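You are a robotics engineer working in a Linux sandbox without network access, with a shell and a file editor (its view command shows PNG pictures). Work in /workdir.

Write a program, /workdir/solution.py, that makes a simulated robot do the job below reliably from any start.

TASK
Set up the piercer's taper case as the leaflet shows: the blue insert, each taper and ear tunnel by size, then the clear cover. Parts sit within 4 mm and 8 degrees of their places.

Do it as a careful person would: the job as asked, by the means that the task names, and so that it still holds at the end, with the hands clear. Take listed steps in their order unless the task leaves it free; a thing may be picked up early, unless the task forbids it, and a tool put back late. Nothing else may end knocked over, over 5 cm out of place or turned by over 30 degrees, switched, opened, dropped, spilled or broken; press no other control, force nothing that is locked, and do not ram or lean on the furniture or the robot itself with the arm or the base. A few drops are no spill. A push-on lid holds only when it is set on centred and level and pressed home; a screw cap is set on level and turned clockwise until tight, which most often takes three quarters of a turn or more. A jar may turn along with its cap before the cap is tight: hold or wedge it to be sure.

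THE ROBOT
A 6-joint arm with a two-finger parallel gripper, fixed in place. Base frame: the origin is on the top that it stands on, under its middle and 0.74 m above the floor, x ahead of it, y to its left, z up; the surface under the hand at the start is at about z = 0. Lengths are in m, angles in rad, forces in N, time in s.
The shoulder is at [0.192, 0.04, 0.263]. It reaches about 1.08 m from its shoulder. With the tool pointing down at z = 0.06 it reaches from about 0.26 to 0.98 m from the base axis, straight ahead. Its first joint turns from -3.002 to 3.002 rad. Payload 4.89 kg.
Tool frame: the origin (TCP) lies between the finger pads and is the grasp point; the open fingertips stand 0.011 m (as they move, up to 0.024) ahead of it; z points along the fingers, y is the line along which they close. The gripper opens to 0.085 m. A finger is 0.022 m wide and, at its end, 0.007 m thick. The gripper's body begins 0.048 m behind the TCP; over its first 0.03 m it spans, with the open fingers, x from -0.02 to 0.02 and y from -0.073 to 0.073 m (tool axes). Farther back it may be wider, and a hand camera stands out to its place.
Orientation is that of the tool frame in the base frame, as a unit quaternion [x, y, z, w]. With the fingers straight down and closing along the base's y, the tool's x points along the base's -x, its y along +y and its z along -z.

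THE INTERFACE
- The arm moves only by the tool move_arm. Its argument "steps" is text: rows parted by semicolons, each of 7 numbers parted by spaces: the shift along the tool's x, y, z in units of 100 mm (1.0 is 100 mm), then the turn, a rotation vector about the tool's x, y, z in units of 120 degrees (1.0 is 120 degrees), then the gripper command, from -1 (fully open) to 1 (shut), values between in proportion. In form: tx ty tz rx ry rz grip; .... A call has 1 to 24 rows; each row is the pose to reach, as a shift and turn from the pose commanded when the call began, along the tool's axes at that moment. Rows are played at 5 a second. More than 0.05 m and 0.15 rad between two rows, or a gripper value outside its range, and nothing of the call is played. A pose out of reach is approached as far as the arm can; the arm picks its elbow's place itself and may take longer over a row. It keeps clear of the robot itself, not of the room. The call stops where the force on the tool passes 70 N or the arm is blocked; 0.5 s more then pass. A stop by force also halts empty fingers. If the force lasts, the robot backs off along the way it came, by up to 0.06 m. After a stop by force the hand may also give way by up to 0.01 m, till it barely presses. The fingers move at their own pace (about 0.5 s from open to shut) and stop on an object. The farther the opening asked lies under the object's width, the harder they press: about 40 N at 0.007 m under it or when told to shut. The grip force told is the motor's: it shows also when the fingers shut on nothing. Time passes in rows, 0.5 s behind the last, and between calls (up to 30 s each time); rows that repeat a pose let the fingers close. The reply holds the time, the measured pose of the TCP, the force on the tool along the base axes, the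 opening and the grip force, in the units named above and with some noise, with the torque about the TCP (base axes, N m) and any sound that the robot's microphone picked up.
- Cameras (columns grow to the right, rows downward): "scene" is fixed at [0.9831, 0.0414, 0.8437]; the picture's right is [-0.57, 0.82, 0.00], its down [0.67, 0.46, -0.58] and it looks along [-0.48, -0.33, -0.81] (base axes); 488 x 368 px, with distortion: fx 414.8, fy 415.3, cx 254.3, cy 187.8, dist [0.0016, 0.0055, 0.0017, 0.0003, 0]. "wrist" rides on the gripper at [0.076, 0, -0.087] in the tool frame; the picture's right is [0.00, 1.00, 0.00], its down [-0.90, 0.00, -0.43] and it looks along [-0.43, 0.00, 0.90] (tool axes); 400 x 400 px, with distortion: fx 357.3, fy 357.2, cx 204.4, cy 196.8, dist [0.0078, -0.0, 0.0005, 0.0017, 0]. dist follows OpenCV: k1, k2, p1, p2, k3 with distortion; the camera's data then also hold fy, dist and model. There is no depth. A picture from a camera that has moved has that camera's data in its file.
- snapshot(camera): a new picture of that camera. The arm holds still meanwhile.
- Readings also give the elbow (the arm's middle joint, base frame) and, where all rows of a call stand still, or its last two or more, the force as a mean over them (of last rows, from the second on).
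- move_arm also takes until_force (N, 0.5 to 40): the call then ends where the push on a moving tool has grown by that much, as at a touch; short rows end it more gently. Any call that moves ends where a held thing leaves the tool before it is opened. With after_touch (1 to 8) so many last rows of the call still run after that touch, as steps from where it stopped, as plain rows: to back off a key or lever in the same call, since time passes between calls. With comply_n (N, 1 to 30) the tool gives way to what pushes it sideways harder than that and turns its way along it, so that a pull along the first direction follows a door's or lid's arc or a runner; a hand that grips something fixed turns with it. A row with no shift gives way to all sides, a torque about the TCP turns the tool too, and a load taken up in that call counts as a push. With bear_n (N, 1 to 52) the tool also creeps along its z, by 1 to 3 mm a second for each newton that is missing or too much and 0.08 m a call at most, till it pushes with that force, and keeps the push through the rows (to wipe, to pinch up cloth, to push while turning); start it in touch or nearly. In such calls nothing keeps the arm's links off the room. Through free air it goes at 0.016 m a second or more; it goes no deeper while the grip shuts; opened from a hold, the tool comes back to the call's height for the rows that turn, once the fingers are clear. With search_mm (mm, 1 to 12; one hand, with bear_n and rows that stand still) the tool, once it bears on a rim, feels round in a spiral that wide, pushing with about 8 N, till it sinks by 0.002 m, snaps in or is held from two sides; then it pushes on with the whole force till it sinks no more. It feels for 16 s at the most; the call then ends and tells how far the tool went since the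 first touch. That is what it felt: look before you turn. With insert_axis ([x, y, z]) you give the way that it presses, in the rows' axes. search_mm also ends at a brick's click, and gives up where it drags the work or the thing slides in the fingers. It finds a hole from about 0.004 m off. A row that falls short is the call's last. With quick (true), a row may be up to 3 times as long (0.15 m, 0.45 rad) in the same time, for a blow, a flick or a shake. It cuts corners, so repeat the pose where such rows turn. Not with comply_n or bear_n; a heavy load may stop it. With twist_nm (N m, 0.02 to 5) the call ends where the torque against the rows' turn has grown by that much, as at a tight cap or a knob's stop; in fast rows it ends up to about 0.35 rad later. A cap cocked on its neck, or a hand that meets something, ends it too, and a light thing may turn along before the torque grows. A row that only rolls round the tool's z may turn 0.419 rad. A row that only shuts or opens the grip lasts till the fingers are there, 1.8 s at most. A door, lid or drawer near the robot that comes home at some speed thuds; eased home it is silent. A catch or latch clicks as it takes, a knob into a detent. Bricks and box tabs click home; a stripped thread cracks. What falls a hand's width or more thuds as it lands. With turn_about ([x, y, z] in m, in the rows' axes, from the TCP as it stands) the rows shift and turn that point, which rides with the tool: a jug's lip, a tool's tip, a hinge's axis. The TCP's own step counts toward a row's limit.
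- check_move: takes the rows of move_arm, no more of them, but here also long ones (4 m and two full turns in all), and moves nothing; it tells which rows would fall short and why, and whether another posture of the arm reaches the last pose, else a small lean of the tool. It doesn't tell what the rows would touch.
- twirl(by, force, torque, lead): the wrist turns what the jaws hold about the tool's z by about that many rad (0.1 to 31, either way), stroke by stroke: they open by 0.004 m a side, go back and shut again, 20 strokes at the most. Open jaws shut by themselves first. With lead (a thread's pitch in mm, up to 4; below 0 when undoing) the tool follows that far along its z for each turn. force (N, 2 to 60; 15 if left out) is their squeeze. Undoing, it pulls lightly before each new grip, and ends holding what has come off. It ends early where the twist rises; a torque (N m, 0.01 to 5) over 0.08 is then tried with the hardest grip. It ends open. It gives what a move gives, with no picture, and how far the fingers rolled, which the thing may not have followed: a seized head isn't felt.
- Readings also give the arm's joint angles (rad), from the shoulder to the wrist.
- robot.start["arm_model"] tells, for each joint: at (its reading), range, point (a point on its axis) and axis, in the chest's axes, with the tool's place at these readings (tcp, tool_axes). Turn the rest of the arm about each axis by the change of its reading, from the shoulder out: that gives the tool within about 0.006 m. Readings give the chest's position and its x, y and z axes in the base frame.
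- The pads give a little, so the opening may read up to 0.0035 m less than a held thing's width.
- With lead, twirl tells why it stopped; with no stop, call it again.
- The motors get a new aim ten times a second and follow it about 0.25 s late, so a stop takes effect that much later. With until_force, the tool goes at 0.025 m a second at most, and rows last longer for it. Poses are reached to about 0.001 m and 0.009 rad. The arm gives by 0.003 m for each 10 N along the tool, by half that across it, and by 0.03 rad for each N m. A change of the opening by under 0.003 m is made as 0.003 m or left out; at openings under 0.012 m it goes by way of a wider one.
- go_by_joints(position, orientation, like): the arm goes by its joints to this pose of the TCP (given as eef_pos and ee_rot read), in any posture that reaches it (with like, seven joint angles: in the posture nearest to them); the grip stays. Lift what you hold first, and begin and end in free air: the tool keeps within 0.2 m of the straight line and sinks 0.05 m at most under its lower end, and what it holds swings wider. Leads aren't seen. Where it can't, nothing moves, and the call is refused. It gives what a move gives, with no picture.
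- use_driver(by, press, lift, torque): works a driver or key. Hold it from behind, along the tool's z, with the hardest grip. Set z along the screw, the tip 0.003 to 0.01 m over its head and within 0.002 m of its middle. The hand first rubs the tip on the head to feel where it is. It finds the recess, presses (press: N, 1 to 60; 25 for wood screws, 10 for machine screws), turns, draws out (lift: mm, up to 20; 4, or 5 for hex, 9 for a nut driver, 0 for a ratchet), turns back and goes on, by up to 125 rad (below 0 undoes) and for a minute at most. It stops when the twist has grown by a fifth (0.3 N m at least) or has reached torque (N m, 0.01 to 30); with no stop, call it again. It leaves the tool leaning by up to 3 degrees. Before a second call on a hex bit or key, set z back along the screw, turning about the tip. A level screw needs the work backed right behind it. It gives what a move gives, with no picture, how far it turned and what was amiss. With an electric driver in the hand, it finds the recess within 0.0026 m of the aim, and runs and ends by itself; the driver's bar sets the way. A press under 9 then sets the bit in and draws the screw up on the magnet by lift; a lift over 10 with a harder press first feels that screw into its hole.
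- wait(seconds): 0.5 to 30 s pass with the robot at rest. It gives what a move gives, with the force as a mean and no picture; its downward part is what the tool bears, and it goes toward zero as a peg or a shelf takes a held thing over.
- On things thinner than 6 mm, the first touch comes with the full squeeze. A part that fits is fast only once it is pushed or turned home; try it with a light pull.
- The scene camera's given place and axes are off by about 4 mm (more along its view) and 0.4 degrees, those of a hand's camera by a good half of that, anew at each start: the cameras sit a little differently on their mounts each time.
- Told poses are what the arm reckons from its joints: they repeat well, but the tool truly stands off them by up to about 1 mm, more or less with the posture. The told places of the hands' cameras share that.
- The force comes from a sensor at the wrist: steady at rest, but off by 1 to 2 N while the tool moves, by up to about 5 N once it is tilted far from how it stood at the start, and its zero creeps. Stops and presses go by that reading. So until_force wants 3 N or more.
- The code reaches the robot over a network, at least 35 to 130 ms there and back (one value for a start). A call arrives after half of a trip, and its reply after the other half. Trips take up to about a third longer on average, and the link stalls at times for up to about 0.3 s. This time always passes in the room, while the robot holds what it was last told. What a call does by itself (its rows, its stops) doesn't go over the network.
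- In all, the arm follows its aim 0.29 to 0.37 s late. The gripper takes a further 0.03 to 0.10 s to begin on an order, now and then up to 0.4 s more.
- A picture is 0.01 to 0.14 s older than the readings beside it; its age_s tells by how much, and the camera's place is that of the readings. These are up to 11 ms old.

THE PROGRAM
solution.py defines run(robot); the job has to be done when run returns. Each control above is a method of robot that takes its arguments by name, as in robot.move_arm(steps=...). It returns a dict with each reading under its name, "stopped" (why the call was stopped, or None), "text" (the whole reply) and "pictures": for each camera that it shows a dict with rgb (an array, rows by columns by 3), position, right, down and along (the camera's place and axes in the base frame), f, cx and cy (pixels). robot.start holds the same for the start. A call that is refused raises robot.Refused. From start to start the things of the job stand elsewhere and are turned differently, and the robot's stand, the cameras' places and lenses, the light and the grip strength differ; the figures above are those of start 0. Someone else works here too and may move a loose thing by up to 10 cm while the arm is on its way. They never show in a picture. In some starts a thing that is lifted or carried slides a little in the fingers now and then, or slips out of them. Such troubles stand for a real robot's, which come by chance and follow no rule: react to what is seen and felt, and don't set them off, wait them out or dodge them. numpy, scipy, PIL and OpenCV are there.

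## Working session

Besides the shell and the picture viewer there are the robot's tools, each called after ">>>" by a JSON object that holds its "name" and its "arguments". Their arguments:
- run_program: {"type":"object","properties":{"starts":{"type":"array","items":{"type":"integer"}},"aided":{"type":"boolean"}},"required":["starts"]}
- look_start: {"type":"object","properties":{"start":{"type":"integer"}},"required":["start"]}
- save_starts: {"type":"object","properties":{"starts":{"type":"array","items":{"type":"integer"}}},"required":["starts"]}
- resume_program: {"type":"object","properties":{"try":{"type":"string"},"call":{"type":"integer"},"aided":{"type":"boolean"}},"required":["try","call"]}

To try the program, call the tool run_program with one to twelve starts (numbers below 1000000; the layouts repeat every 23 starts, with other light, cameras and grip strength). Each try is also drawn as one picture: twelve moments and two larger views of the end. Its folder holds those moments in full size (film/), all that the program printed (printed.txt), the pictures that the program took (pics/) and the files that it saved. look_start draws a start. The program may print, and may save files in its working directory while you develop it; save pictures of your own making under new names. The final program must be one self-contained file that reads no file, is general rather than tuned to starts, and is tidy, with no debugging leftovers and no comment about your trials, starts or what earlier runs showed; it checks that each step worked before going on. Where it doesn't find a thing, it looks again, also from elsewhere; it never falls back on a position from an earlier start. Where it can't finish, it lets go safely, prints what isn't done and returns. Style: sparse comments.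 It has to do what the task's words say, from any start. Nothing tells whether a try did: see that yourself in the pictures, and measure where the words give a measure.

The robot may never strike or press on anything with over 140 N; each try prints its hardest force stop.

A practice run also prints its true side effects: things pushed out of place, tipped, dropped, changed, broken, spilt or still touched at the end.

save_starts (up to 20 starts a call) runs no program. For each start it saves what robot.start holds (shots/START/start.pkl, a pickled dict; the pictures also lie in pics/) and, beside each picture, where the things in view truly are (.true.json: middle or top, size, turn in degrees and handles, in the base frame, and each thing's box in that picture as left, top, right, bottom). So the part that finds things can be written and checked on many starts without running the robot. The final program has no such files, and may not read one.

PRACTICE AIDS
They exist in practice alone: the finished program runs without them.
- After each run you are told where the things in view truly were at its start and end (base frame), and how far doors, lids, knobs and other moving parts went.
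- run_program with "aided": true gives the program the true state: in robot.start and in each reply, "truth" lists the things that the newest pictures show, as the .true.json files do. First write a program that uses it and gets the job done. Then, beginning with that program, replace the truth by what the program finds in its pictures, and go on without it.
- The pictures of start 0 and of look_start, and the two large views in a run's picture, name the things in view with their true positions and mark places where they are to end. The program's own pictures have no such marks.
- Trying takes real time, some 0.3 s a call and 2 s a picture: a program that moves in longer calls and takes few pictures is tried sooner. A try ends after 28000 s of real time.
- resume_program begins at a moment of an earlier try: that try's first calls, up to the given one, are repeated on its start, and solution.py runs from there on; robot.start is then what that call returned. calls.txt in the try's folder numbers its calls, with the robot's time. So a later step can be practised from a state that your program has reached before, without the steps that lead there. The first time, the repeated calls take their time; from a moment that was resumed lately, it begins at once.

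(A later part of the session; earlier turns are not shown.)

```bash
cd /workdir && ls && ls runs | tail -20 && wc -l src/*.py
```

```text
base0.py
body.py
build.sh
cache
cal0.npy
caseavg.npy
dev.py
ds.py
geo0.py
geo1.py
geo2.py
m.png
mkresume.py
mont.py
pics
pk.py
rect.py
runs
shots
show.py
solution.py
src
src_v0
start0
t1.py
t2.py
t3.py
t4.py
t5.py
t6.py
t7.py
t8.py
t9.py
tab.py
v
006_start27
006_start32
007_start0
008_start46
008_start47
008_start50
008_start51
008_start55
008_start58
008_start61
008_start62
008_start64
008_start66
009_start0
010_start0
011_start0
012_start0
012_start1
012_start2
012_start9
   81 src/a_head.py
  123 src/b_arm.py
  124 src/c_view.py
  238 src/d_shape.py
    6 src/dev_log.py
  112 src/e_fit.py
   84 src/f_find.py
  153 src/g_plan.py
  457 src/h_job.py
   46 src/x_collect.py
   54 src/x_phys.py
   87 src/z_dev.py
 1565 total
```

```bash
cd /workdir && cat src/a_head.py src/b_arm.py src/c_view.py
```

```text
"""Sets up the taper case: the insert, six tapers, six ear tunnels, then the cover."""
import copy
from collections import namedtuple
from itertools import islice

import cv2
import numpy as np
from scipy.spatial import KDTree
from scipy.spatial.transform import Rotation

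MM = 1e-3
UP = np.array([0.0, 0.0, 1.0])


class Trouble(Exception):
    """A step did not work."""


class Lost(Trouble):
    """A thing is nowhere to be seen."""


def rot(vector):
    return cv2.Rodrigues(np.asarray(vector, float))[0]


def rotvec(matrix):
    return Rotation.from_matrix(matrix).as_rotvec()


def spin(yaw):
    return rot([0.0, 0.0, yaw])


def unit(v):
    return v / (np.linalg.norm(v, axis=-1, keepdims=True) + 1e-12)


def wrap(angle):
    return (angle + np.pi) % (2 * np.pi) - np.pi


def heading(v):
    return np.arctan2(v[1], v[0])


def grid(*axes):
    return np.stack(np.meshgrid(*axes, indexing="ij"), -1).reshape(-1, len(axes))


class Frame(namedtuple("Frame", "p R")):
    def __call__(self, points):
        return np.asarray(points) @ self.R.T + self.p

    def __matmul__(self, other):
        return Frame(self(other.p), self.R @ other.R)

    def inv(self):
        return Frame(-self.R.T @ self.p, self.R.T)

    def moved(self, shift, turn=(0.0, 0.0, 0.0)):
        return Frame(self.p + shift, rot(turn) @ self.R)


class Pose(namedtuple("Pose", "p yaw lean")):
    """A tool pose with level jaws. The fingers point away from the camera's side along yaw,
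    lean tips them that way, and yaw is not wrapped: it tells how far the wrist is wound."""

    @property
    def frame(self):
        return Frame(self.p, spin(self.yaw) @ rot([0.0, np.pi - self.lean, 0.0]))

    def shifted(self, shift):
        return self._replace(p=self.p + shift)

    def raised(self, z):
        return self._replace(p=np.r_[self.p[:2], max(z, self.p[2])])

    def toward(self, other, share):
        return Pose(*(a + share * (b - a) for a, b in zip(self, other)))


# ---------------------------------------------------------------- the arm

FULL_OPENING = 0.085


def fingertip(opening):
    """How far the fingertips stand ahead of the TCP."""
    return np.sqrt(0.0572 ** 2 - (opening / 2 - 0.0058) ** 2) - 0.0332


def hand_boxes(opening):
    """The hand as boxes (low corner, high corner) in the tool frame; the pads come first."""
    y, tip = opening / 2 / MM, fingertip(opening) / MM
    knuckle = 59 + 14 * opening / FULL_OPENING
    finger = [(11, y, y + 7.5, tip - 38, tip), (8, y + 7, y + 15, tip - 38, tip - 13),
              (13, y + 3, y + 22, tip - 46, tip - 36), (20, y + 1, y + 31, tip - 60, tip - 44),
              (20, min(y, 12), (y + 31 + knuckle) / 2, -52, tip - 56), (20, 0, knuckle, -95, -48)]
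    boxes = [((-x, min(s * a, s * b), top), (x, max(s * a, s * b), end))
             for x, a, b, top, end in finger for s in (1, -1)]
    boxes += [((-40, -42, -190), (40, 42, -78)), ((40, -24, -135), (105, 24, -76))]
    return np.array(boxes) * MM


def between(path, stride, turn):
    poses = []
    for a, b in zip(path, path[1:]):
        n = max(np.linalg.norm(b.p - a.p) / stride, np.hypot(b.yaw - a.yaw, b.lean - a.lean) / turn)
        n = max(1, int(np.ceil(n)))
        poses += [a.toward(b, k / n) for k in range(1, n + 1)]
    return poses


class Kinematics:
    ELBOW_RANGE = (0.30, 2.74)

    def __init__(self, start):
        model = start["arm_model"]
        self.joints = [i for i, axis in enumerate(model["axis"]) if np.any(axis)]
        chest = Frame(np.array(start["chest position"]), np.array(start["chest axes"]).T)
        self.at = np.array(model["at"])[self.joints]
        self.axes = unit(np.array(model["axis"])[self.joints] @ chest.R.T)
        self.points = chest(np.array(model["point"])[self.joints])
        self.tool = chest @ Frame(np.array(model["tcp"]), np.array(model["tool_axes"]).T)
        self.limits = np.array(model["range"])[self.joints] + [0.04, -0.04]
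        self.limits[2] = self.ELBOW_RANGE
        self.seed = self.at + 0.0
        self.seed[1:5] = [0.5, 1.9, 2.4, np.pi / 2]

    def forward(self, q):
        R, t = np.tile(np.eye(3), (len(q), 1, 1)), np.zeros((len(q), 3))
        points, axes = [], []
        for axis, point, angle in zip(self.axes, self.points, (q - self.at).T):
            points.append(R @ point + t)
            axes.append(R @ axis)
            R = R @ Rotation.from_rotvec(np.outer(angle, axis)).as_matrix()
            t = points[-1] - R @ point
        return R @ self.tool.p + t, R @ self.tool.R, np.stack(points, 1), np.stack(axes, 1)

    def solve(self, poses):
        """For each pose: whether it is in reach, and where the joints are there."""
        p = np.array([pose.p for pose in poses])
        R = np.array([pose.frame.R for pose in poses])
        wrist = p - 0.24 * R[:, :, 2]
        q = np.tile(self.seed, (len(p), 1))
        q[:, 0] = heading(wrist.T) - np.arcsin(0.13 / np.maximum(np.hypot(*wrist.T[:2]), 0.15))
        q[:, 5] = q[:, 0] - [pose.yaw for pose in poses]
        for _ in range(14):
            tcp, axes_now, points, axes = self.forward(q)
            error = np.c_[p - tcp, 0.3 * rotvec(R @ axes_now.transpose(0, 2, 1))]
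            J = np.concatenate([np.cross(axes, tcp[:, None] - points), 0.3 * axes], 2)
            step = np.linalg.solve(J @ J.transpose(0, 2, 1) + 1e-4 * np.eye(6), J @ error[..., None])[..., 0]
            q += step / np.maximum(1.0, np.abs(step).max(1, keepdims=True) / 0.5)
        ok = (np.linalg.norm(error, axis=1) < MM) & (np.abs(np.sin(q[:, 4])) > 0.3)
        return ok & np.all((q > self.limits[:, 0]) & (q < self.limits[:, 1]), 1), points


class Arm:
    def __init__(self, robot):
        self.robot = robot
        self.kinematics = Kinematics(robot.start)
        self.opening = robot.start["width"]
        self.read(robot.start)

    def read(self, reading):
        self.reading, self.width = reading, reading["width"]
        self.tool = Frame(np.array(reading["eef_pos"]), Rotation.from_quat(reading["ee_rot"]).as_matrix())

    @property
    def pose(self):
        p, R = self.tool
        joints = self.reading["joint angles"]
        wound = joints[0] - joints[-1]
        yaw = wound + wrap(heading(R[:, 1]) - np.pi / 2 - wound)
        return Pose(p, yaw, np.arctan2(R[:, 2] @ spin(yaw)[:, 0], -R[2, 2]))

    def play(self, frames, **options):
        """Plays up to 24 rows; gives why they were not all reached, or None."""
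        grip = np.clip(1 - 2 * self.opening / FULL_OPENING, -1, 1)
        rows = [self.tool.inv() @ frame for frame in frames]
        steps = ";".join(" ".join(f"{v:.6f}" for v in np.r_[row.p * 10, rotvec(row.R) / np.radians(120), grip])
                         for row in rows)
        self.read(self.robot.move_arm(steps=steps, **options))
        return self.reading["stopped"] or ("out of reach" if "out of reach" in self.reading["text"] else None)

    def move(self, *path, stride=0.044, turn=0.135):
        rows = [pose.frame for pose in between([self.pose, *path], stride, turn)]
        for i in range(0, len(rows), 23):
            batch = rows[i:i + 23]
            why = self.play(batch + batch[-1:])
            if why:
                raise Trouble(why)

    def feel(self, pose, force, stride=0.002):
        """Goes toward a pose and tells whether it touched something on the way."""
        stride = max(stride, np.linalg.norm(pose.p - self.tool.p) / 22)
        rows = [row.frame for row in between([self.pose, pose], stride, 0.135)]
        return self.play(rows + rows[-1:], until_force=force) is not None

    def set_opening(self, opening):
        self.opening = opening
        self.play([self.tool] * 3)

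# ---------------------------------------------------------------- pictures

Tint = namedtuple("Tint", "hue strength pure")
CELL = 0.002
CHART_CORNER, CHART_SIZE = np.array([-0.1, -0.7]), (650, 520)
CHART_PLACES = CHART_CORNER + CELL * np.dstack(np.meshgrid(*map(np.arange, CHART_SIZE)))


def blur(image, sigma):
    return cv2.GaussianBlur(image, (0, 0), sigma)


def corners(low, high):
    return grid(*zip(low, high))


class Optics:
    """The hand camera's true seat and its colour cast."""

    def __init__(self, picture, tool):
        self.mount = Frame(camera_axes(picture).T @ (picture["position"] - tool.p), np.eye(3))
        self.casts = []

    @property
    def cast(self):
        return np.median(self.casts[:12], 0)


def camera_axes(picture):
    return Rotation.from_matrix(np.stack([picture[k] for k in ("right", "down", "along")], 1)).as_matrix()


class View:
    def __init__(self, picture, tool, width, optics):
        self.rgb, self.tool, self.optics = picture["rgb"], tool, optics
        self.seat = Frame(tool.p, camera_axes(picture))
        self.f = picture["f"]
        self.scale = np.array([self.f, picture.get("fy", self.f)])
        self.centre = np.array([picture["cx"], picture["cy"]])
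        self.dist = picture.get("dist", np.zeros(5))
        self.clear = np.pad(np.ones(np.subtract(self.rgb.shape[:2], 6), np.uint8), 3)
        self.hide([tool(corners(*box)) for box in hand_boxes(width)[:-2]], 22 if width > 0.08 else 1)
        colours = self.rgb[self.clear > 0][::7] + np.float32(1)
        self.level = np.median(colours)
        optics.casts.append(np.median(colours / colours.mean(1, keepdims=True), 0))
        self.layers = {}

    @property
    def camera(self):
        return self.seat @ self.optics.mount

    def project(self, points):
        local = self.camera.inv()(points)
        x, y = np.moveaxis(local[..., :2] / np.maximum(local[..., 2:], 0.01), -1, 0).clip(-2, 2)
        k1, k2, p1, p2, _ = self.dist
        r2 = x * x + y * y
        k = 1 + k1 * r2 + k2 * r2 * r2 + 2 * (p1 * y + p2 * x)
        return np.stack([x * k + p2 * r2, y * k + p1 * r2], -1) * self.scale + self.centre

    def hide(self, hulls, margin):
        for hull in hulls:
            outline = cv2.convexHull(np.round(self.project(hull)).astype(np.int32))
            cv2.fillConvexPoly(self.clear, outline, 0)
            cv2.polylines(self.clear, [outline], True, 0, 2 * margin)

    def without(self, hulls):
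        view = copy.copy(self)
        view.clear = self.clear.copy()
        view.hide(hulls, 3)
        return view

    def shows(self, pixels):
        u, v = np.moveaxis(np.round(pixels).astype(int), -1, 0)
        return self.clear[v.clip(0, len(self.clear) - 1), u.clip(0, self.clear.shape[1] - 1)] > 0

    def layer(self, tint):
        """Per pixel: how much of the tint it has, then the logarithms of red, green and blue."""
        if tint not in self.layers:
            image = blur(self.rgb / (self.optics.cast * self.level).astype(np.float32), 0.6)
            r, g, b = cv2.split(image)
            chroma = (r - (g + b) / 2 + 0.866j * (g - b)) * np.exp(-1j * np.radians(tint.hue))
            if tint.pure:
                amount = np.maximum(chroma.real - 1.5 * np.abs(chroma.imag), 0)
            else:
                amount = blur(chroma.real * g / (g * g + 0.2), 0.7)
            self.layers = {tint: np.dstack([amount / tint.strength, np.log(image + 0.08)]).astype(np.float32)}
        return self.layers[tint]

    def darkness(self, size):
        """How much darker each pixel is than the ground round it."""
        brightness = self.layer(WARM)[..., 1:].max(2)
        return cv2.morphologyEx(brightness, cv2.MORPH_BLACKHAT, np.ones((size, size), np.uint8))


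def chart(views, paint, heights):
    """Lays paint(view) on level planes; gives the mean over the views, at the height where it is least."""
    images = [np.dstack([paint(view) * view.clear, view.clear]).astype(np.float32) for view in views]
    means = []
    for z in heights:
        total = 0
        for view, image in zip(views, images):
            world = view.camera.inv()
            lens = np.r_[np.c_[np.diag(view.scale), view.centre], [[0, 0, 1]]]
            plane = np.c_[world.R[:, :2] * CELL, world(np.r_[CHART_CORNER, z])]
            total = total + cv2.warpPerspective(image, lens @ plane, CHART_SIZE,
                                                flags=cv2.INTER_LINEAR | cv2.WARP_INVERSE_MAP)
        means.append(total[..., 0] / (total[..., 1] + 0.05))
    return np.min(means, 0)


def peaks(score, count, apart):
    """The best cells of a chart."""
    score = score.copy()
    for _ in range(count):
        cell = cv2.minMaxLoc(score)[3]
        yield cell[::-1]
        cv2.circle(score, cell, int(apart / CELL), -1e3, -1)


WARM = Tint(45, 0.05, False)
TEAL = Tint(165, 0.03, False)
COLOURS = [Tint(hue, 0.4, True) for hue in (274, 213, 144, 43, 337)] + [WARM]
```

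```bash
cd /workdir && cat src/d_shape.py src/e_fit.py src/f_find.py
```

```text
# ---------------------------------------------------------------- the things

# Edges: the thing's tint ends, anything changes, it is darker inside, a dark line, a bright line.
TINT, STEP, SHADE, LINE, GLEAM = range(5)
COLUMNS = np.array([-88, -56, -22, 13, 49, 86]) * MM
FLOOR, PEG_ROW, INSERT_ROW, BOARD_TOP = np.array([4, -24, 22, 6]) * MM


class Edges(namedtuple("Edges", "points tangents outward kinds")):
    def where(self, keep):
        return Edges(*(part[keep] for part in self))


def join(parts):
    return Edges(*map(np.concatenate, zip(*parts)))


def spokes(count):
    angles = (np.arange(count) + 0.5) * 2 * np.pi / count
    return np.c_[np.cos(angles), np.sin(angles), 0 * angles]


def circle(centre, radius, kind, rise=0.0, count=24):
    out = spokes(count)
    return Edges(centre + radius * out, np.cross(UP, out), out + rise * UP, np.full(count, kind))


def segment(a, b, outward, kind, pitch):
    count = max(2, int(np.linalg.norm(b - a) / pitch))
    points = a + np.outer((np.arange(count) + 0.5) / count, b - a)
    return Edges(points, np.tile(b - a, (count, 1)), np.tile(outward, (count, 1)), np.full(count, kind))


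def rectangle(centre, half, kind, pitch):
    ends = centre + np.array([[1, 1, 0], [-1, 1, 0], [-1, -1, 0], [1, -1, 0]]) * np.r_[half[:2], 0]
    return join([segment(a, b, np.cross(b - a, UP), kind, pitch) for a, b in zip(ends, np.roll(ends, -1, 0))])


def box_outline(low, high, eye, kind, pitch):
    """The edges of a box that part the faces turned to the eye from the others."""
    faces = [(axis, side, np.eye(3)[axis] * (2 * side - 1)) for axis in range(3) for side in (0, 1)]
    seen = [(eye - (low, high)[side]) @ normal > 0 for _, side, normal in faces]
    parts = []
    for (i, s, first), front in zip(faces, seen):
        for (j, t, second), also in zip(faces, seen):
            if front and not also and i != j:
                ends = np.array([low, high])
                ends[:, i], ends[:, j] = ends[s, i], ends[t, j]
                parts.append(segment(*ends, first + second, kind, pitch))
    return join(parts)


def box_skin(low, high, pitch):
    points = grid(*(np.linspace(a, b, int((b - a) / pitch) + 2) for a, b in zip(low, high)))
    return points[np.any((points == low) | (points == high), 1)]


class Shape:
    """Its origin is the middle of its underside. A part is gripped over its width at the height middle,
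    with the fingertips at the height tips, and goes into its seat by depth. A fit of the quality plain
    is believed anywhere, one of faint where the thing is expected. It rights itself from a tilt of steady."""
    round = steel = False
    plain, faint, steady, viewing_height = 0.3, 0.22, 0.1, 0.28


class Block(Shape):
    turns = np.radians(np.arange(0, 180, 3))

    def __init__(self, size, tint, shade):
        self.size, self.tint, self.shade = np.array(size) * MM, tint, shade
        self.high = self.size * [0.5, 0.5, 1]
        self.low = self.high - self.size
        self.hull = corners(self.low, self.high)
        self.skin = box_skin(self.low, self.high, 5 * MM)

    def edges(self, eye):
        return box_outline(self.low, self.high, eye, TINT, 6 * MM)

    def chart(self, views):
        return chart(views, self.paint, (0, self.size[2]))

    def paint(self, view):
        return (view.layer(self.tint)[..., 0] - self.shade).clip(-0.4, 0.4)

    def pattern(self, points):
        """What the chart should and should not show round the origin."""
        outside = np.max(np.abs(points) - self.high[:2], -1)
        return outside < 0, (outside > 0) & (outside < 12 * MM)


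class Insert(Block):
    turns = np.radians(np.arange(0, 360, 3))
    width, middle, tips, depth = np.array([38, 11, 7, 5]) * MM
    plain, faint = 0.6, 0.4

    def __init__(self):
        super().__init__((214, 38, 15), COLOURS[1], 0.7)

    def edges(self, eye):
        holes = [circle([x, 0, self.size[2]], (5.3 + i) * MM, SHADE) for i, x in enumerate(COLUMNS)]
        return join([box_outline(self.low, self.high, eye, TINT, 4 * MM), *holes])


class Case(Block):
    turns = Insert.turns

    def __init__(self):
        super().__init__((242, 116, 14), WARM, 0)
        ribs = rectangle([0, INSERT_ROW, 7.5 * MM], np.array([109.5, 21.5]) * MM, GLEAM, 5 * MM)
        parts = [ribs.where(np.any(np.abs(ribs.points[:, :2] - [0, INSERT_ROW]) < [0.098, 0.013], 1)),
                 rectangle(12 * MM * UP, np.array([119.7, 56.6]) * MM, GLEAM, 7 * MM)]
        walls = self.skin[np.any(np.abs(self.skin[:, :2]) == self.high[:2], 1) | (self.skin[:, 2] == 0)]
        skin = [walls.clip([-1, -1, FLOOR], 1), parts[0].points]
        for i, x in enumerate(COLUMNS):
            label = np.array([x, -44 * MM, FLOOR + 0.3 * MM])
            peg = circle([x, PEG_ROW, self.size[2]], (2 + i) * MM, STEP, count=8 + 3 * i)
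            letters = rectangle(label + np.array([5.1, -0.45, 0]) * MM, np.array([6.4, 1.9]) * MM, SHADE, 1.2 * MM)
            digits = rectangle(label + np.array([-7.6, 0.05, 0]) * MM, np.array([3.5, 2.55]) * MM, SHADE, 1.5 * MM)
            parts += [peg, letters, digits]
            skin.append(peg.points)
        self.marks, self.skin = join(parts), np.concatenate(skin)

    def edges(self, eye):
        return self.marks

    def chart(self, views):
        return chart(views, lambda view: view.darkness(7).clip(0, 0.3), [7 * MM])

    def pattern(self, points):
        gap = KDTree(self.marks.points[:, :2]).query(points)[0]
        return gap < 4 * MM, (gap > 6 * MM) & (gap < 20 * MM)


class Cover(Block):
    width, middle, tips, depth = np.array([16, 108, 101, 10]) * MM

    def __init__(self):
        super().__init__((233, 107, 90), TEAL, 0.6)
        handle = np.array([[-26, -8, 90], [26, 8, 116]]) * MM
        self.hull = np.r_[self.hull, corners(*handle)]
        self.skin = np.r_[self.skin, box_skin(*handle, 5 * MM)]

    def edges(self, eye):
        handle = rectangle(116 * MM * UP, np.array([23.5, 5.5]) * MM, STEP, 1.2 * MM)
        return join([super().edges(eye), handle])


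class Leaflet(Block):
    """It stands like a tent, with the printed side toward its -y."""
    turns = Insert.turns

    def __init__(self):
        super().__init__((420, 193, 265), WARM, 0.6)
        skin = box_skin(self.low - [0.03, 0, 0], self.high + [0.03, 0, 0], 12 * MM)
        self.hull, self.skin = (np.c_[p[:, 0], p[:, 1] * (1 - p[:, 2] / self.size[2]), p[:, 2]] for p in (self.hull, skin))

    def edges(self, eye):
        feet, ridge = self.hull[[0, 4]], self.hull[[1, 5]]
        sides = [segment(a, b, a * [1, 0, 0], TINT, 8 * MM) for a, b in zip(feet, ridge)]
        return join([segment(*feet, feet.mean(0), TINT, 8 * MM), *sides])

    def chart(self, views):
        return chart(views, self.paint, [0])

    def pattern(self, points):
        front = points[..., 1] < self.low[1] + 0.03
        return [part & front for part in super().pattern(points)]


class Round(Shape):
    """A turned shape, given by heights and radii in mm."""
    round, bore, viewing_height = True, 0.0, 0.22

    def __init__(self, number, heights, radii):
        self.number, self.tint = number, COLOURS[number]
        self.steel = self.tint is WARM
        self.heights, self.radii = np.array(heights) * MM, np.array(radii) * MM
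        self.length = self.heights[-1]
        levels = np.linspace(0, self.length, int(self.length / 0.004) + 1)
        self.hull = self.skin = np.concatenate([self.radius(z) * spokes(12) + z * UP for z in levels])

    def radius(self, z):
        return np.interp(z, self.heights, self.radii)

    def contour(self, eye, levels, kind):
        """The lines along which the side turns away from the eye."""
        r = self.radius(levels)
        slope = (self.radius(levels + 1e-4) - r) / 1e-4
        cosine = (r + slope * (eye[2] - levels)) / (np.hypot(*eye[:2]) + 1e-9)
        sides = []
        for angle in heading(eye) + np.outer([1, -1], np.arccos(cosine.clip(-1, 1))):
            out = np.c_[np.cos(angle), np.sin(angle), 0 * angle]
            side = Edges(r[:, None] * out + np.outer(levels, UP), slope[:, None] * out + UP, out, np.full(len(r), kind))
            sides.append(side.where(np.abs(cosine) < 0.95))
        return join(sides)

    def visible(self, edges, eye):
        """Leaves out what the shape hides itself, and outline that lies in front of it."""
        probes = edges.points + 0.4 * MM * unit(edges.outward) * np.where(edges.kinds == SHADE, -1, 1)[:, None]
        steps = np.linspace(-1, 1, 60) ** 3 * 1.2 * self.length
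        x, y, z = (probes[:, None] + steps[:, None] * unit(eye - probes)[:, None]).T
        r = np.hypot(x, y)
        solid = (z > 0) & (z < self.length) & (r < self.radius(z)) & (r > self.bore)
        return edges.where(~solid[steps > 0].any(0) & ~(solid.any(0) & (edges.kinds == TINT)))


class Taper(Round):
    middle, tips, depth = np.array([24, 17.5, 15]) * MM
    plain, faint, steady = 0.36, 0.15, 0.16

    def __init__(self, number):
        super().__init__(number, (0, 32, 69.3 + 2.8 * number), (5 + number, 5 + number, 2.1))
        self.width = (11.7 + 2 * number) * MM

    def edges(self, eye):
        side = STEP if self.steel else TINT
        levels = np.r_[13, 16, 24, 32.5:self.length / MM:5] * MM
        rings = [circle(z * MM * UP, self.width / 2 - 0.4 * MM, LINE) for z in (20.5, 28.5)]
        tip = circle(self.length * UP, self.radii[-1], side, 1, 8)
        return self.visible(join([self.contour(eye, levels, side), tip, *rings]), eye)


class Tunnel(Round):
    middle, tips, depth = np.array([8, 1.5, 10]) * MM
    plain, faint, steady = 0.48, 0.3, 0.46

    def __init__(self, number):
        super().__init__(number, (0, 4, 12, 16), np.array([6.85, 5, 5, 6.85]) + number)
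        self.width, self.bore = 2 * self.radii[0], (4.05 + number) * MM

    def edges(self, eye):
        side = STEP if self.steel else TINT
        parts = [self.contour(eye, np.array([2, 5, 7, 9, 11, 14]) * MM, side)]
        for z, rise in ((0, -1), (self.length, 1)):
            parts += [circle(z * UP, self.width / 2, side, rise), circle(z * UP, self.bore, SHADE, -rise)]
        return self.visible(join(parts), eye)


# ---------------------------------------------------------------- fitting a shape to pictures

Fit = namedtuple("Fit", "frame quality")


class Trace:
    """A shape's edges as one view should show them."""

    def __init__(self, shape, frame, view):
        camera = view.camera
        edges = shape.edges(frame.inv()(camera.p))
        self.view, self.image, self.kinds = view, view.layer(shape.tint), edges.kinds
        self.points = frame(edges.points)
        normals = unit(np.cross(edges.tangents @ frame.R.T, self.points - camera.p))
        self.normals = normals * np.sign(np.sum(normals * (edges.outward @ frame.R.T), 1, keepdims=True))
        flat = self.normals @ camera.R[:, :2]
        self.across = unit(flat)
        self.pixel = (self.points - camera.p) @ camera.R[:, 2] * np.linalg.norm(flat, axis=1) / view.f
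        self.pixels = view.project(self.points)
        self.shown = view.shows(self.pixels)

    def respond(self, pixels):
        """How plainly each edge shows at these pixels; 1 is plain."""
        span = np.where(self.kinds >= LINE, np.maximum(1.8, 1.5 * MM / (np.abs(self.pixel) + 1e-6)), 1.2)
        inner, middle, outer = (cv2.remap(self.image, (pixels + (k * span)[:, None] * self.across).astype(np.float32),
                                          None, cv2.INTER_LINEAR) for k in (-1, 0, 1))
        inside, on, outside = (np.maximum(np.maximum(s[..., 1], s[..., 2]), s[..., 3]) for s in (inner, middle, outer))
        change = inner - outer
        return np.choose(self.kinds, [change[..., 0] / 0.6, np.linalg.norm(change[..., 1:], axis=-1) / 0.35,
                                      (outside - inside) / 0.2, (np.minimum(inside, outside) - on) / 0.15,
                                      (on - np.maximum(inside, outside)) / 0.15])

    def offsets(self, reach):
        """How far outward each edge really lies, and how sure that is."""
        steps = np.arange(-reach - 1, reach + 1.1, 0.33)[:, None]
        response = self.respond(self.pixels + steps[..., None] * self.across)
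        best = np.argmax(np.tanh(response / 2) * np.exp(-0.3 * (steps / reach) ** 2), 0)
        top = response[best, np.arange(len(best))]
        share = np.maximum(response - 0.7 * top, 0) * (np.abs(steps - steps[best, 0]) < 1.5)
        offset = (share * steps).sum(0) / (share.sum(0) + 1e-9)
        return offset, np.tanh(np.maximum(top, 0)) ** 2 * self.shown * (np.abs(offset) < reach)


def facing(views, shape, frame):
    return [view for view in views if view.shows(view.project(frame(shape.skin[::7]))).mean() > 0.15]


def slide(shape, frame, views, reach=0.0, step=1.5 * MM):
    """The best of all level shifts of a frame within reach."""
    steps = np.arange(-int(reach / step), int(reach / step) + 1) * step
    shifts = grid(steps, steps, [0.0])
    total, count = np.zeros(len(shifts)), 20.0
    for view in views:
        trace = Trace(shape, frame, view)
        pixels = view.project(trace.points + shifts[:, None])
        shown = view.shows(pixels)
        total, count = total + (np.tanh(trace.respond(pixels)) * shown).sum(1), count + shown.sum(1)
    best = np.argmax(total / count)
    return Fit(frame.moved(shifts[best]), (total / count)[best])


def refine(shape, seed, views, spread, axes=np.eye(3), reaches=(4, 3, 2, 1.5, 1.5), mount_spread=None):
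    """Pulls a frame onto the edges in the views. Spread is how far it is free to shift (mm) and to
    turn (degrees) about the axes; with mount_spread the camera's seat is corrected along with it."""
    freedom = np.r_[spread, np.zeros(6) if mount_spread is None else mount_spread]
    freedom = freedom * np.tile(np.repeat([MM, np.radians(1)], 3), 2)
    pivot = seed(shape.hull.mean(0))
    frame, change = seed, np.zeros(12)
    for reach in reaches if views else ():
        rows, misses, weights = [], [], []
        for view in views:
            trace, camera = Trace(shape, frame, view), view.camera
            offset, sure = trace.offsets(reach)
            n, points = trace.normals, trace.points
            rows.append(np.c_[n @ axes, np.cross(points - pivot, n) @ axes, -n @ camera.R,
                              -np.cross(points - camera.p, n) @ camera.R] * freedom / trace.pixel[:, None])
            misses.append(offset)
            weights.append(sure)
        J, miss, sure = map(np.concatenate, (rows, misses, weights))
        step, weight = np.zeros(12), sure
        for _ in range(4):
            step = np.linalg.solve(J.T * weight @ J + np.eye(12), J.T * weight @ miss - change)
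            weight = sure / (1 + ((miss - J @ step) / (0.3 * reach)) ** 2)
        change += step
        shift, turn, _, _ = (change * freedom).reshape(4, 3)
        turn = rot(axes @ turn)
        frame = Frame(pivot + axes @ shift + turn @ (seed.p - pivot), turn @ seed.R)
        if mount_spread is not None:
            _, _, shift, turn = (step * freedom).reshape(4, 3)
            views[0].optics.mount = views[0].optics.mount @ Frame(shift, rot(turn))
    return slide(shape, frame, views)


def best_of(fits):
    return max(fits, key=lambda fit: fit.quality, default=Fit(None, -1.0))


def calibrate(shape, frame, views):
    """Finds the camera's seat from views of one thing with the wrist rolled differently."""
    optics, seen, turns = views[0].optics, [], np.radians([0, -0.8, 0.8, -1.6, 1.6])
    for view in views:
        tries = [frame.moved(z * MM * UP, turn * UP) for z in range(-9, 10, 3) for turn in turns]
        rough = best_of(slide(shape, start, [view], 14 * MM, 1.2 * MM) for start in tries)
        seen.append(refine(shape, rough.frame, [view], (2, 2, 3, 0, 0, 1)).frame)
        frame, turns = Frame(frame.p, seen[-1].R), [0.0]
    rows = np.concatenate([np.c_[np.eye(3)[:, :2], -view.seat.R] for view in views])
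    both = np.linalg.lstsq(rows, np.concatenate([own.p - frame.p for own in seen]), rcond=None)[0]
    optics.mount = optics.mount.moved(both[2:])
    return refine(shape, frame.moved(np.r_[both[:2], 0]), views, (3, 3, 0, 0, 0, 1),
                  reaches=(3, 3, 2, 2, 1.5, 1.5), mount_spread=[2] * 3 + [0.2] * 3)


# ---------------------------------------------------------------- finding things

LEVEL = np.array([1, 1, 0, 0, 0, 1])
FREE = np.array([3, 3, 2, 8, 8, 8])


def standing(place, z, yaw=0.0):
    return Frame(np.r_[place[:2], z], spin(yaw))


def tilt(frame):
    return np.arccos(np.clip(frame.R[2, 2], -1, 1))


def block_seeds(shape, views, count):
    """Where the shape's pattern matches the chart best."""
    image = shape.chart(views)
    half = int((np.hypot(*shape.high[:2]) + 0.02) / CELL)
    steps = np.arange(-half, half + 1) * CELL
    wanted, unwanted = shape.pattern(np.dstack(np.meshgrid(steps, steps)))
    pattern = blur((wanted / wanted.sum() - unwanted / unwanted.sum()).astype(np.float32), 0.8)
    best, yaws = np.full_like(image, -9), np.zeros_like(image)
    for yaw in shape.turns:
        turned = cv2.warpAffine(pattern, cv2.getRotationMatrix2D((half, half), -np.degrees(yaw), 1), pattern.shape)
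        score = cv2.filter2D(image, -1, turned, borderType=cv2.BORDER_CONSTANT)
        yaws[score > best] = yaw
        best = np.maximum(best, score)
    return [standing(CHART_PLACES[cell], 0, yaws[cell]) for cell in peaks(best, count, 0.03)]


def settle_block(shape, seed, views, reach, turns=(0,)):
    views = facing(views, shape, seed)
    rough = best_of(slide(shape, seed.moved(0, np.radians(turn) * UP), views, reach) for turn in turns)
    return refine(shape, rough.frame, views, 3 * LEVEL)


def round_seeds(shape, views, lying, area):
    """Spots of the shape's colour; for steel, dark spots or a standing taper's dark rings."""
    height = shape.width / 2 if lying else shape.middle + 3 * MM
    radius, ringed = shape.width / 2 / CELL, isinstance(shape, Taper)
    if shape.steel:
        image = chart(views, lambda view: view.darkness(7 if ringed else 21).clip(0, 0.6), [height])
    else:
        image = chart(views, lambda view: view.layer(shape.tint)[..., 0].clip(0, 1), [height])
    if shape.steel and ringed and not lying:
        r = np.hypot(*np.mgrid[-15:16, -15:16])
        ring, beyond = np.exp(-(r - radius) ** 2), (r > 1.5 * radius) & (r < 15)
        score = cv2.filter2D(image, -1, ring / ring.sum() - beyond / beyond.sum())
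    else:
        score = blur(image, 0.7 * radius) - (1 + shape.steel) * blur(image, 2 * radius)
    return [CHART_PLACES[cell] for cell in peaks(score * area, 8 if shape.steel else 4, 0.02) if score[cell] > 0.005]


def resting(shape, place, floor, lean=0.0, yaw=0.0):
    """The shape with its middle over a place, leaning that much toward yaw, and touching the floor."""
    R = spin(yaw) @ rot([0, lean, 0])
    return Frame(np.r_[place[:2] - shape.middle * R[:2, 2], floor - (shape.hull @ R[2]).min()], R)


def settle_round(shape, place, views, floors, reach, lying):
    if isinstance(shape, Taper):
        leans = [(np.pi / 2, yaw) for yaw in np.arange(32) * np.pi / 16] if lying else [(0, 0)]
    elif lying:
        leans = [(np.pi / 2, yaw) for yaw in np.arange(8) * np.pi / 8]
    else:
        leans = [(0, 0)] + [(0.4, yaw) for yaw in np.arange(6) * np.pi / 3]
    seeds = [resting(shape, place, floor, *lean) for floor in floors for lean in leans]
    views = facing(views, shape, seeds[0])
    rough = sorted((slide(shape, seed, views, reach, max(1.5 * MM, reach / 9)) for seed in seeds),
                   key=lambda fit: -fit.quality)
    fit = best_of(refine(shape, fit.frame, views, FREE, reaches=(3, 2, 2, 1.5, 1.5))
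                  for fit in rough[:3] if fit.quality > 0.1)
    if fit.frame is None:
        return fit
    if tilt(fit.frame) < 0.14:
        floor = min(floors, key=lambda z: abs(z - fit.frame.p[2]))
        plumb = refine(shape, standing(fit.frame(shape.middle * UP), floor), views, 2 * LEVEL)
        fit = plumb if plumb.quality > fit.quality - 0.08 else fit
    if shape.steel and isinstance(shape, Taper):
        clutter = np.mean([slide(shape, fit.frame.moved(4 * MM * aside), views).quality for aside in spokes(8)])
        return Fit(fit.frame, fit.quality - clutter)
    return fit
```

```bash
cd /workdir && cat src/g_plan.py
```

```text
# ---------------------------------------------------------------- planning

COMPASS = np.arange(24) * np.pi / 12
STAND = np.array([[-0.1, -0.22, 0], [0.137, 0.22, 0.05]])
TRUNK = np.array([[-0.03, -0.09, 0], [0.15, 0.09, 0.35]])
ROBOT_SKIN = np.r_[box_skin(*STAND, 0.01), box_skin(*TRUNK, 0.02)]
HAND_CAMERA = np.array([0.076, 0, -0.087])
PAD = 11 * MM


def slack_yaw(p):
    """The yaw at which the wrist is not wound."""
    return heading(p) - np.arcsin(0.13 / max(np.hypot(*p[:2]), 0.15))


def winding(pose):
    return wrap(pose.yaw - slack_yaw(pose.p))


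def unwound(pose):
    return pose._replace(yaw=slack_yaw(pose.p) + winding(pose))


def putting(point, place, yaw, lean):
    """The pose that puts a point of the tool frame at a place."""
    return Pose(place - Pose(np.zeros(3), yaw, lean).frame(point), yaw, lean)


class Room:
    """What the arm has to keep clear of, with the hand opened so far and a load in it."""

    def __init__(self, kinematics, skins, ceiling, opening, load=()):
        self.kinematics, self.ceiling = kinematics, ceiling
        self.tree = KDTree(np.concatenate([ROBOT_SKIN, *skins]))
        self.boxes = np.array([*hand_boxes(opening), *([hull.min(0), hull.max(0)] for hull in load)])
        self.corners = np.concatenate([corners(*box) for box in self.boxes])

    def lifted(self, pose, more=0.0):
        return pose.raised(pose.p[2] - pose.frame(self.corners)[:, 2].min() + self.ceiling + more)

    def hand_gap(self, pose):
        frame = pose.frame
        heights = frame(self.corners)[:, 2]
        near = self.tree.data[self.tree.query_ball_point(frame([0, 0, -0.04]), 0.2)]
        local = frame.inv()(near[near[:, 2] > heights.min() - MM])
        outside = np.maximum(self.boxes[:, :1] - local, local - self.boxes[:, 1:])
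        gaps = np.linalg.norm(outside.clip(0), axis=2) + outside.max(2).clip(None, 0)
        return gaps.min(initial=heights[16:].min())

    def arm_gaps(self, poses):
        """The room left round the forearm and wrist; below zero where a pose is out of reach."""
        ok, joints = self.kinematics.solve(poses)
        links = [joints[:, i] + share * (joints[:, i + 1] - joints[:, i])
                 for i, share in ((2, 0.5), (2, 0.75), (2, 1), (3, 1), (4, 0.5))]
        return np.where(ok, np.minimum(self.tree.query(links)[0], np.array(links)[..., 2]).min(0) - 0.06, -1)

    def choose(self, options, least, ample):
        """The best of (cost, pose) that can be come down to from above; a gap under ample costs more."""
        options = sorted(((cost, unwound(pose)) for cost, pose in options), key=lambda option: option[0])
        best, lowest = None, np.inf
        for i in range(0, len(options), 100):
            costs, poses = zip(*options[i:i + 100])
            if costs[0] >= lowest:
                break
            tops = [self.lifted(pose) for pose in poses]
            for cost, pose, top, gap in zip(costs, poses, tops, np.minimum(self.arm_gaps(poses), self.arm_gaps(tops))):
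                for step in [pose, *between([pose, top], 0.012, 1)]:
                    gap = min(gap, self.hand_gap(step)) if gap >= least and cost < lowest else -1
                    total = cost + 3 * max(0, 1 - gap / ample)
                    if gap < least or total >= lowest:
                        break
                else:
                    best, lowest = pose, total
        if best is None:
            raise Trouble("no room for the hand")
        return best

    def route(self, start, goal):
        """The poses to pass on a free way over the things."""
        for least, more in grid([0.015, 0.003], [0, 0.06, 0.18]):
            a, b = self.lifted(start, more), self.lifted(goal, more)
            middle = (a.p + b.p) / 2
            hub = np.r_[0.62 * unit(middle[:2] + [0.05, 0.1]), middle[2]]
            for via in ([], [b._replace(p=a.p)], [a._replace(p=b.p)], [a._replace(p=hub), b._replace(p=hub)]):
                poses = between([a, *via, b], 0.02, 0.2)
                if self.arm_gaps(poses).min() > least and all(self.hand_gap(pose) > least for pose in poses):
                    return [a, *via, b, goal]
        raise Trouble("no free way")


def viewpoints(target, height, slant, yaw):
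    """Poses from which the hand camera sees a target at that height, slant and yaw, or nearly so."""
    for turn, lean, higher in grid(wrap(COMPASS), [0, -0.17, 0.17, 0.35], [0, 0.05, 0.1]):
        eye = target + (height + higher) * (UP - np.tan(slant + lean) * spin(yaw + turn)[:, 0])
        yield abs(turn) + 4 * abs(lean) + 15 * higher, putting(HAND_CAMERA, eye, yaw + turn, lean)


def upright_lean(shape, held):
    """The tool's lean at which what it holds stands upright."""
    lean = np.arctan2(-held.R[0, 2], -held.R[2, 2])
    return (lean + 2.1) % np.pi - 2.1 if isinstance(shape, Tunnel) else lean


def grasps(shape, frame):
    """Poses that grip a thing, with their costs."""
    if shape.round and tilt(frame) < 0.15:
        yaws = COMPASS
    else:
        yaws = heading(frame.R[:, 2 if shape.round else 0]) + np.array([0, np.pi])
    middle, floor = frame(shape.middle * UP), frame(shape.hull)[:, 2].min()
    tips = max(floor + 1.5 * MM, middle[2] - (shape.middle - shape.tips) - (0.01 if tilt(frame) > 1 else 0))
    for yaw, lean, higher in grid(yaws, np.radians(np.arange(-35, 36, 5)), np.array([0, 2, 4, 6]) * MM):
        place = np.r_[middle[:2], tips + higher + PAD * (abs(np.sin(lean)) + np.cos(lean))]
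        pose = putting([0, 0, fingertip(shape.width) - PAD], place, yaw, lean)
        upright = upright_lean(shape, pose.frame.inv() @ frame)
        yield 2 * abs(lean) + abs(upright) + 6 * max(0, -1.05 - upright, upright - 0.6) + 400 * higher, pose


def gripped(shape, held):
    """A thing's frame in the tool frame once the jaws have centred and squared it."""
    middle = held(shape.middle * UP) * [1, 0, 1]
    z = unit(held.R[:, 2] * [1, 0, 1])
    y = np.array([0, 1.0 if shape.round else np.sign(held.R[1, 1]), 0])
    held = Frame(middle - shape.middle * z, np.c_[np.cross(y, z), y, z])
    if abs(np.arctan2(-z[0], -z[2]) - upright_lean(shape, held)) > 1:
        return held @ Frame(shape.length * UP, rot([0, np.pi, 0]))
    return held


def setting(shape, held, goal, yaw):
    """The pose near a yaw that brings a held thing to its goal."""
    lean = upright_lean(shape, held)
    if not shape.round:
        turn = heading(goal.R[:, 0]) - heading((Pose(0, yaw, lean).frame.R @ held.R)[:, 0])
        yaw += wrap(2 * turn) / 2 if isinstance(shape, Cover) else wrap(turn)
    return putting(held.p, goal.p, yaw, lean)


def set_downs(shape, held, spots, hand):
    """Poses that put a held thing on the bare top, upright if that can be done."""
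    attitudes = [(0, 0)] + [(3 * abs(off), off) for off in np.r_[-3:4] * 0.15 if 0 < abs(off) < shape.steady]
    attitudes += [(8, np.pi / 2), (8, -np.pi / 2)] if shape.round else []
    load = np.r_[held(shape.hull), hand]
    for cost, off in attitudes:
        lean = upright_lean(shape, held) + off
        if -1.4 < lean < 0.8:
            middle = held(shape.middle * UP)
            low = Pose(np.zeros(3), 0, lean).frame(load - middle)[:, 2].min()
            for (far, spot), yaw in ((spot, yaw) for spot in spots for yaw in COMPASS[::2]):
                pose = putting(middle, np.r_[spot, 0.5 * MM - low], yaw, lean)
                yield cost + far + 0.1 * abs(winding(pose)), pose
```

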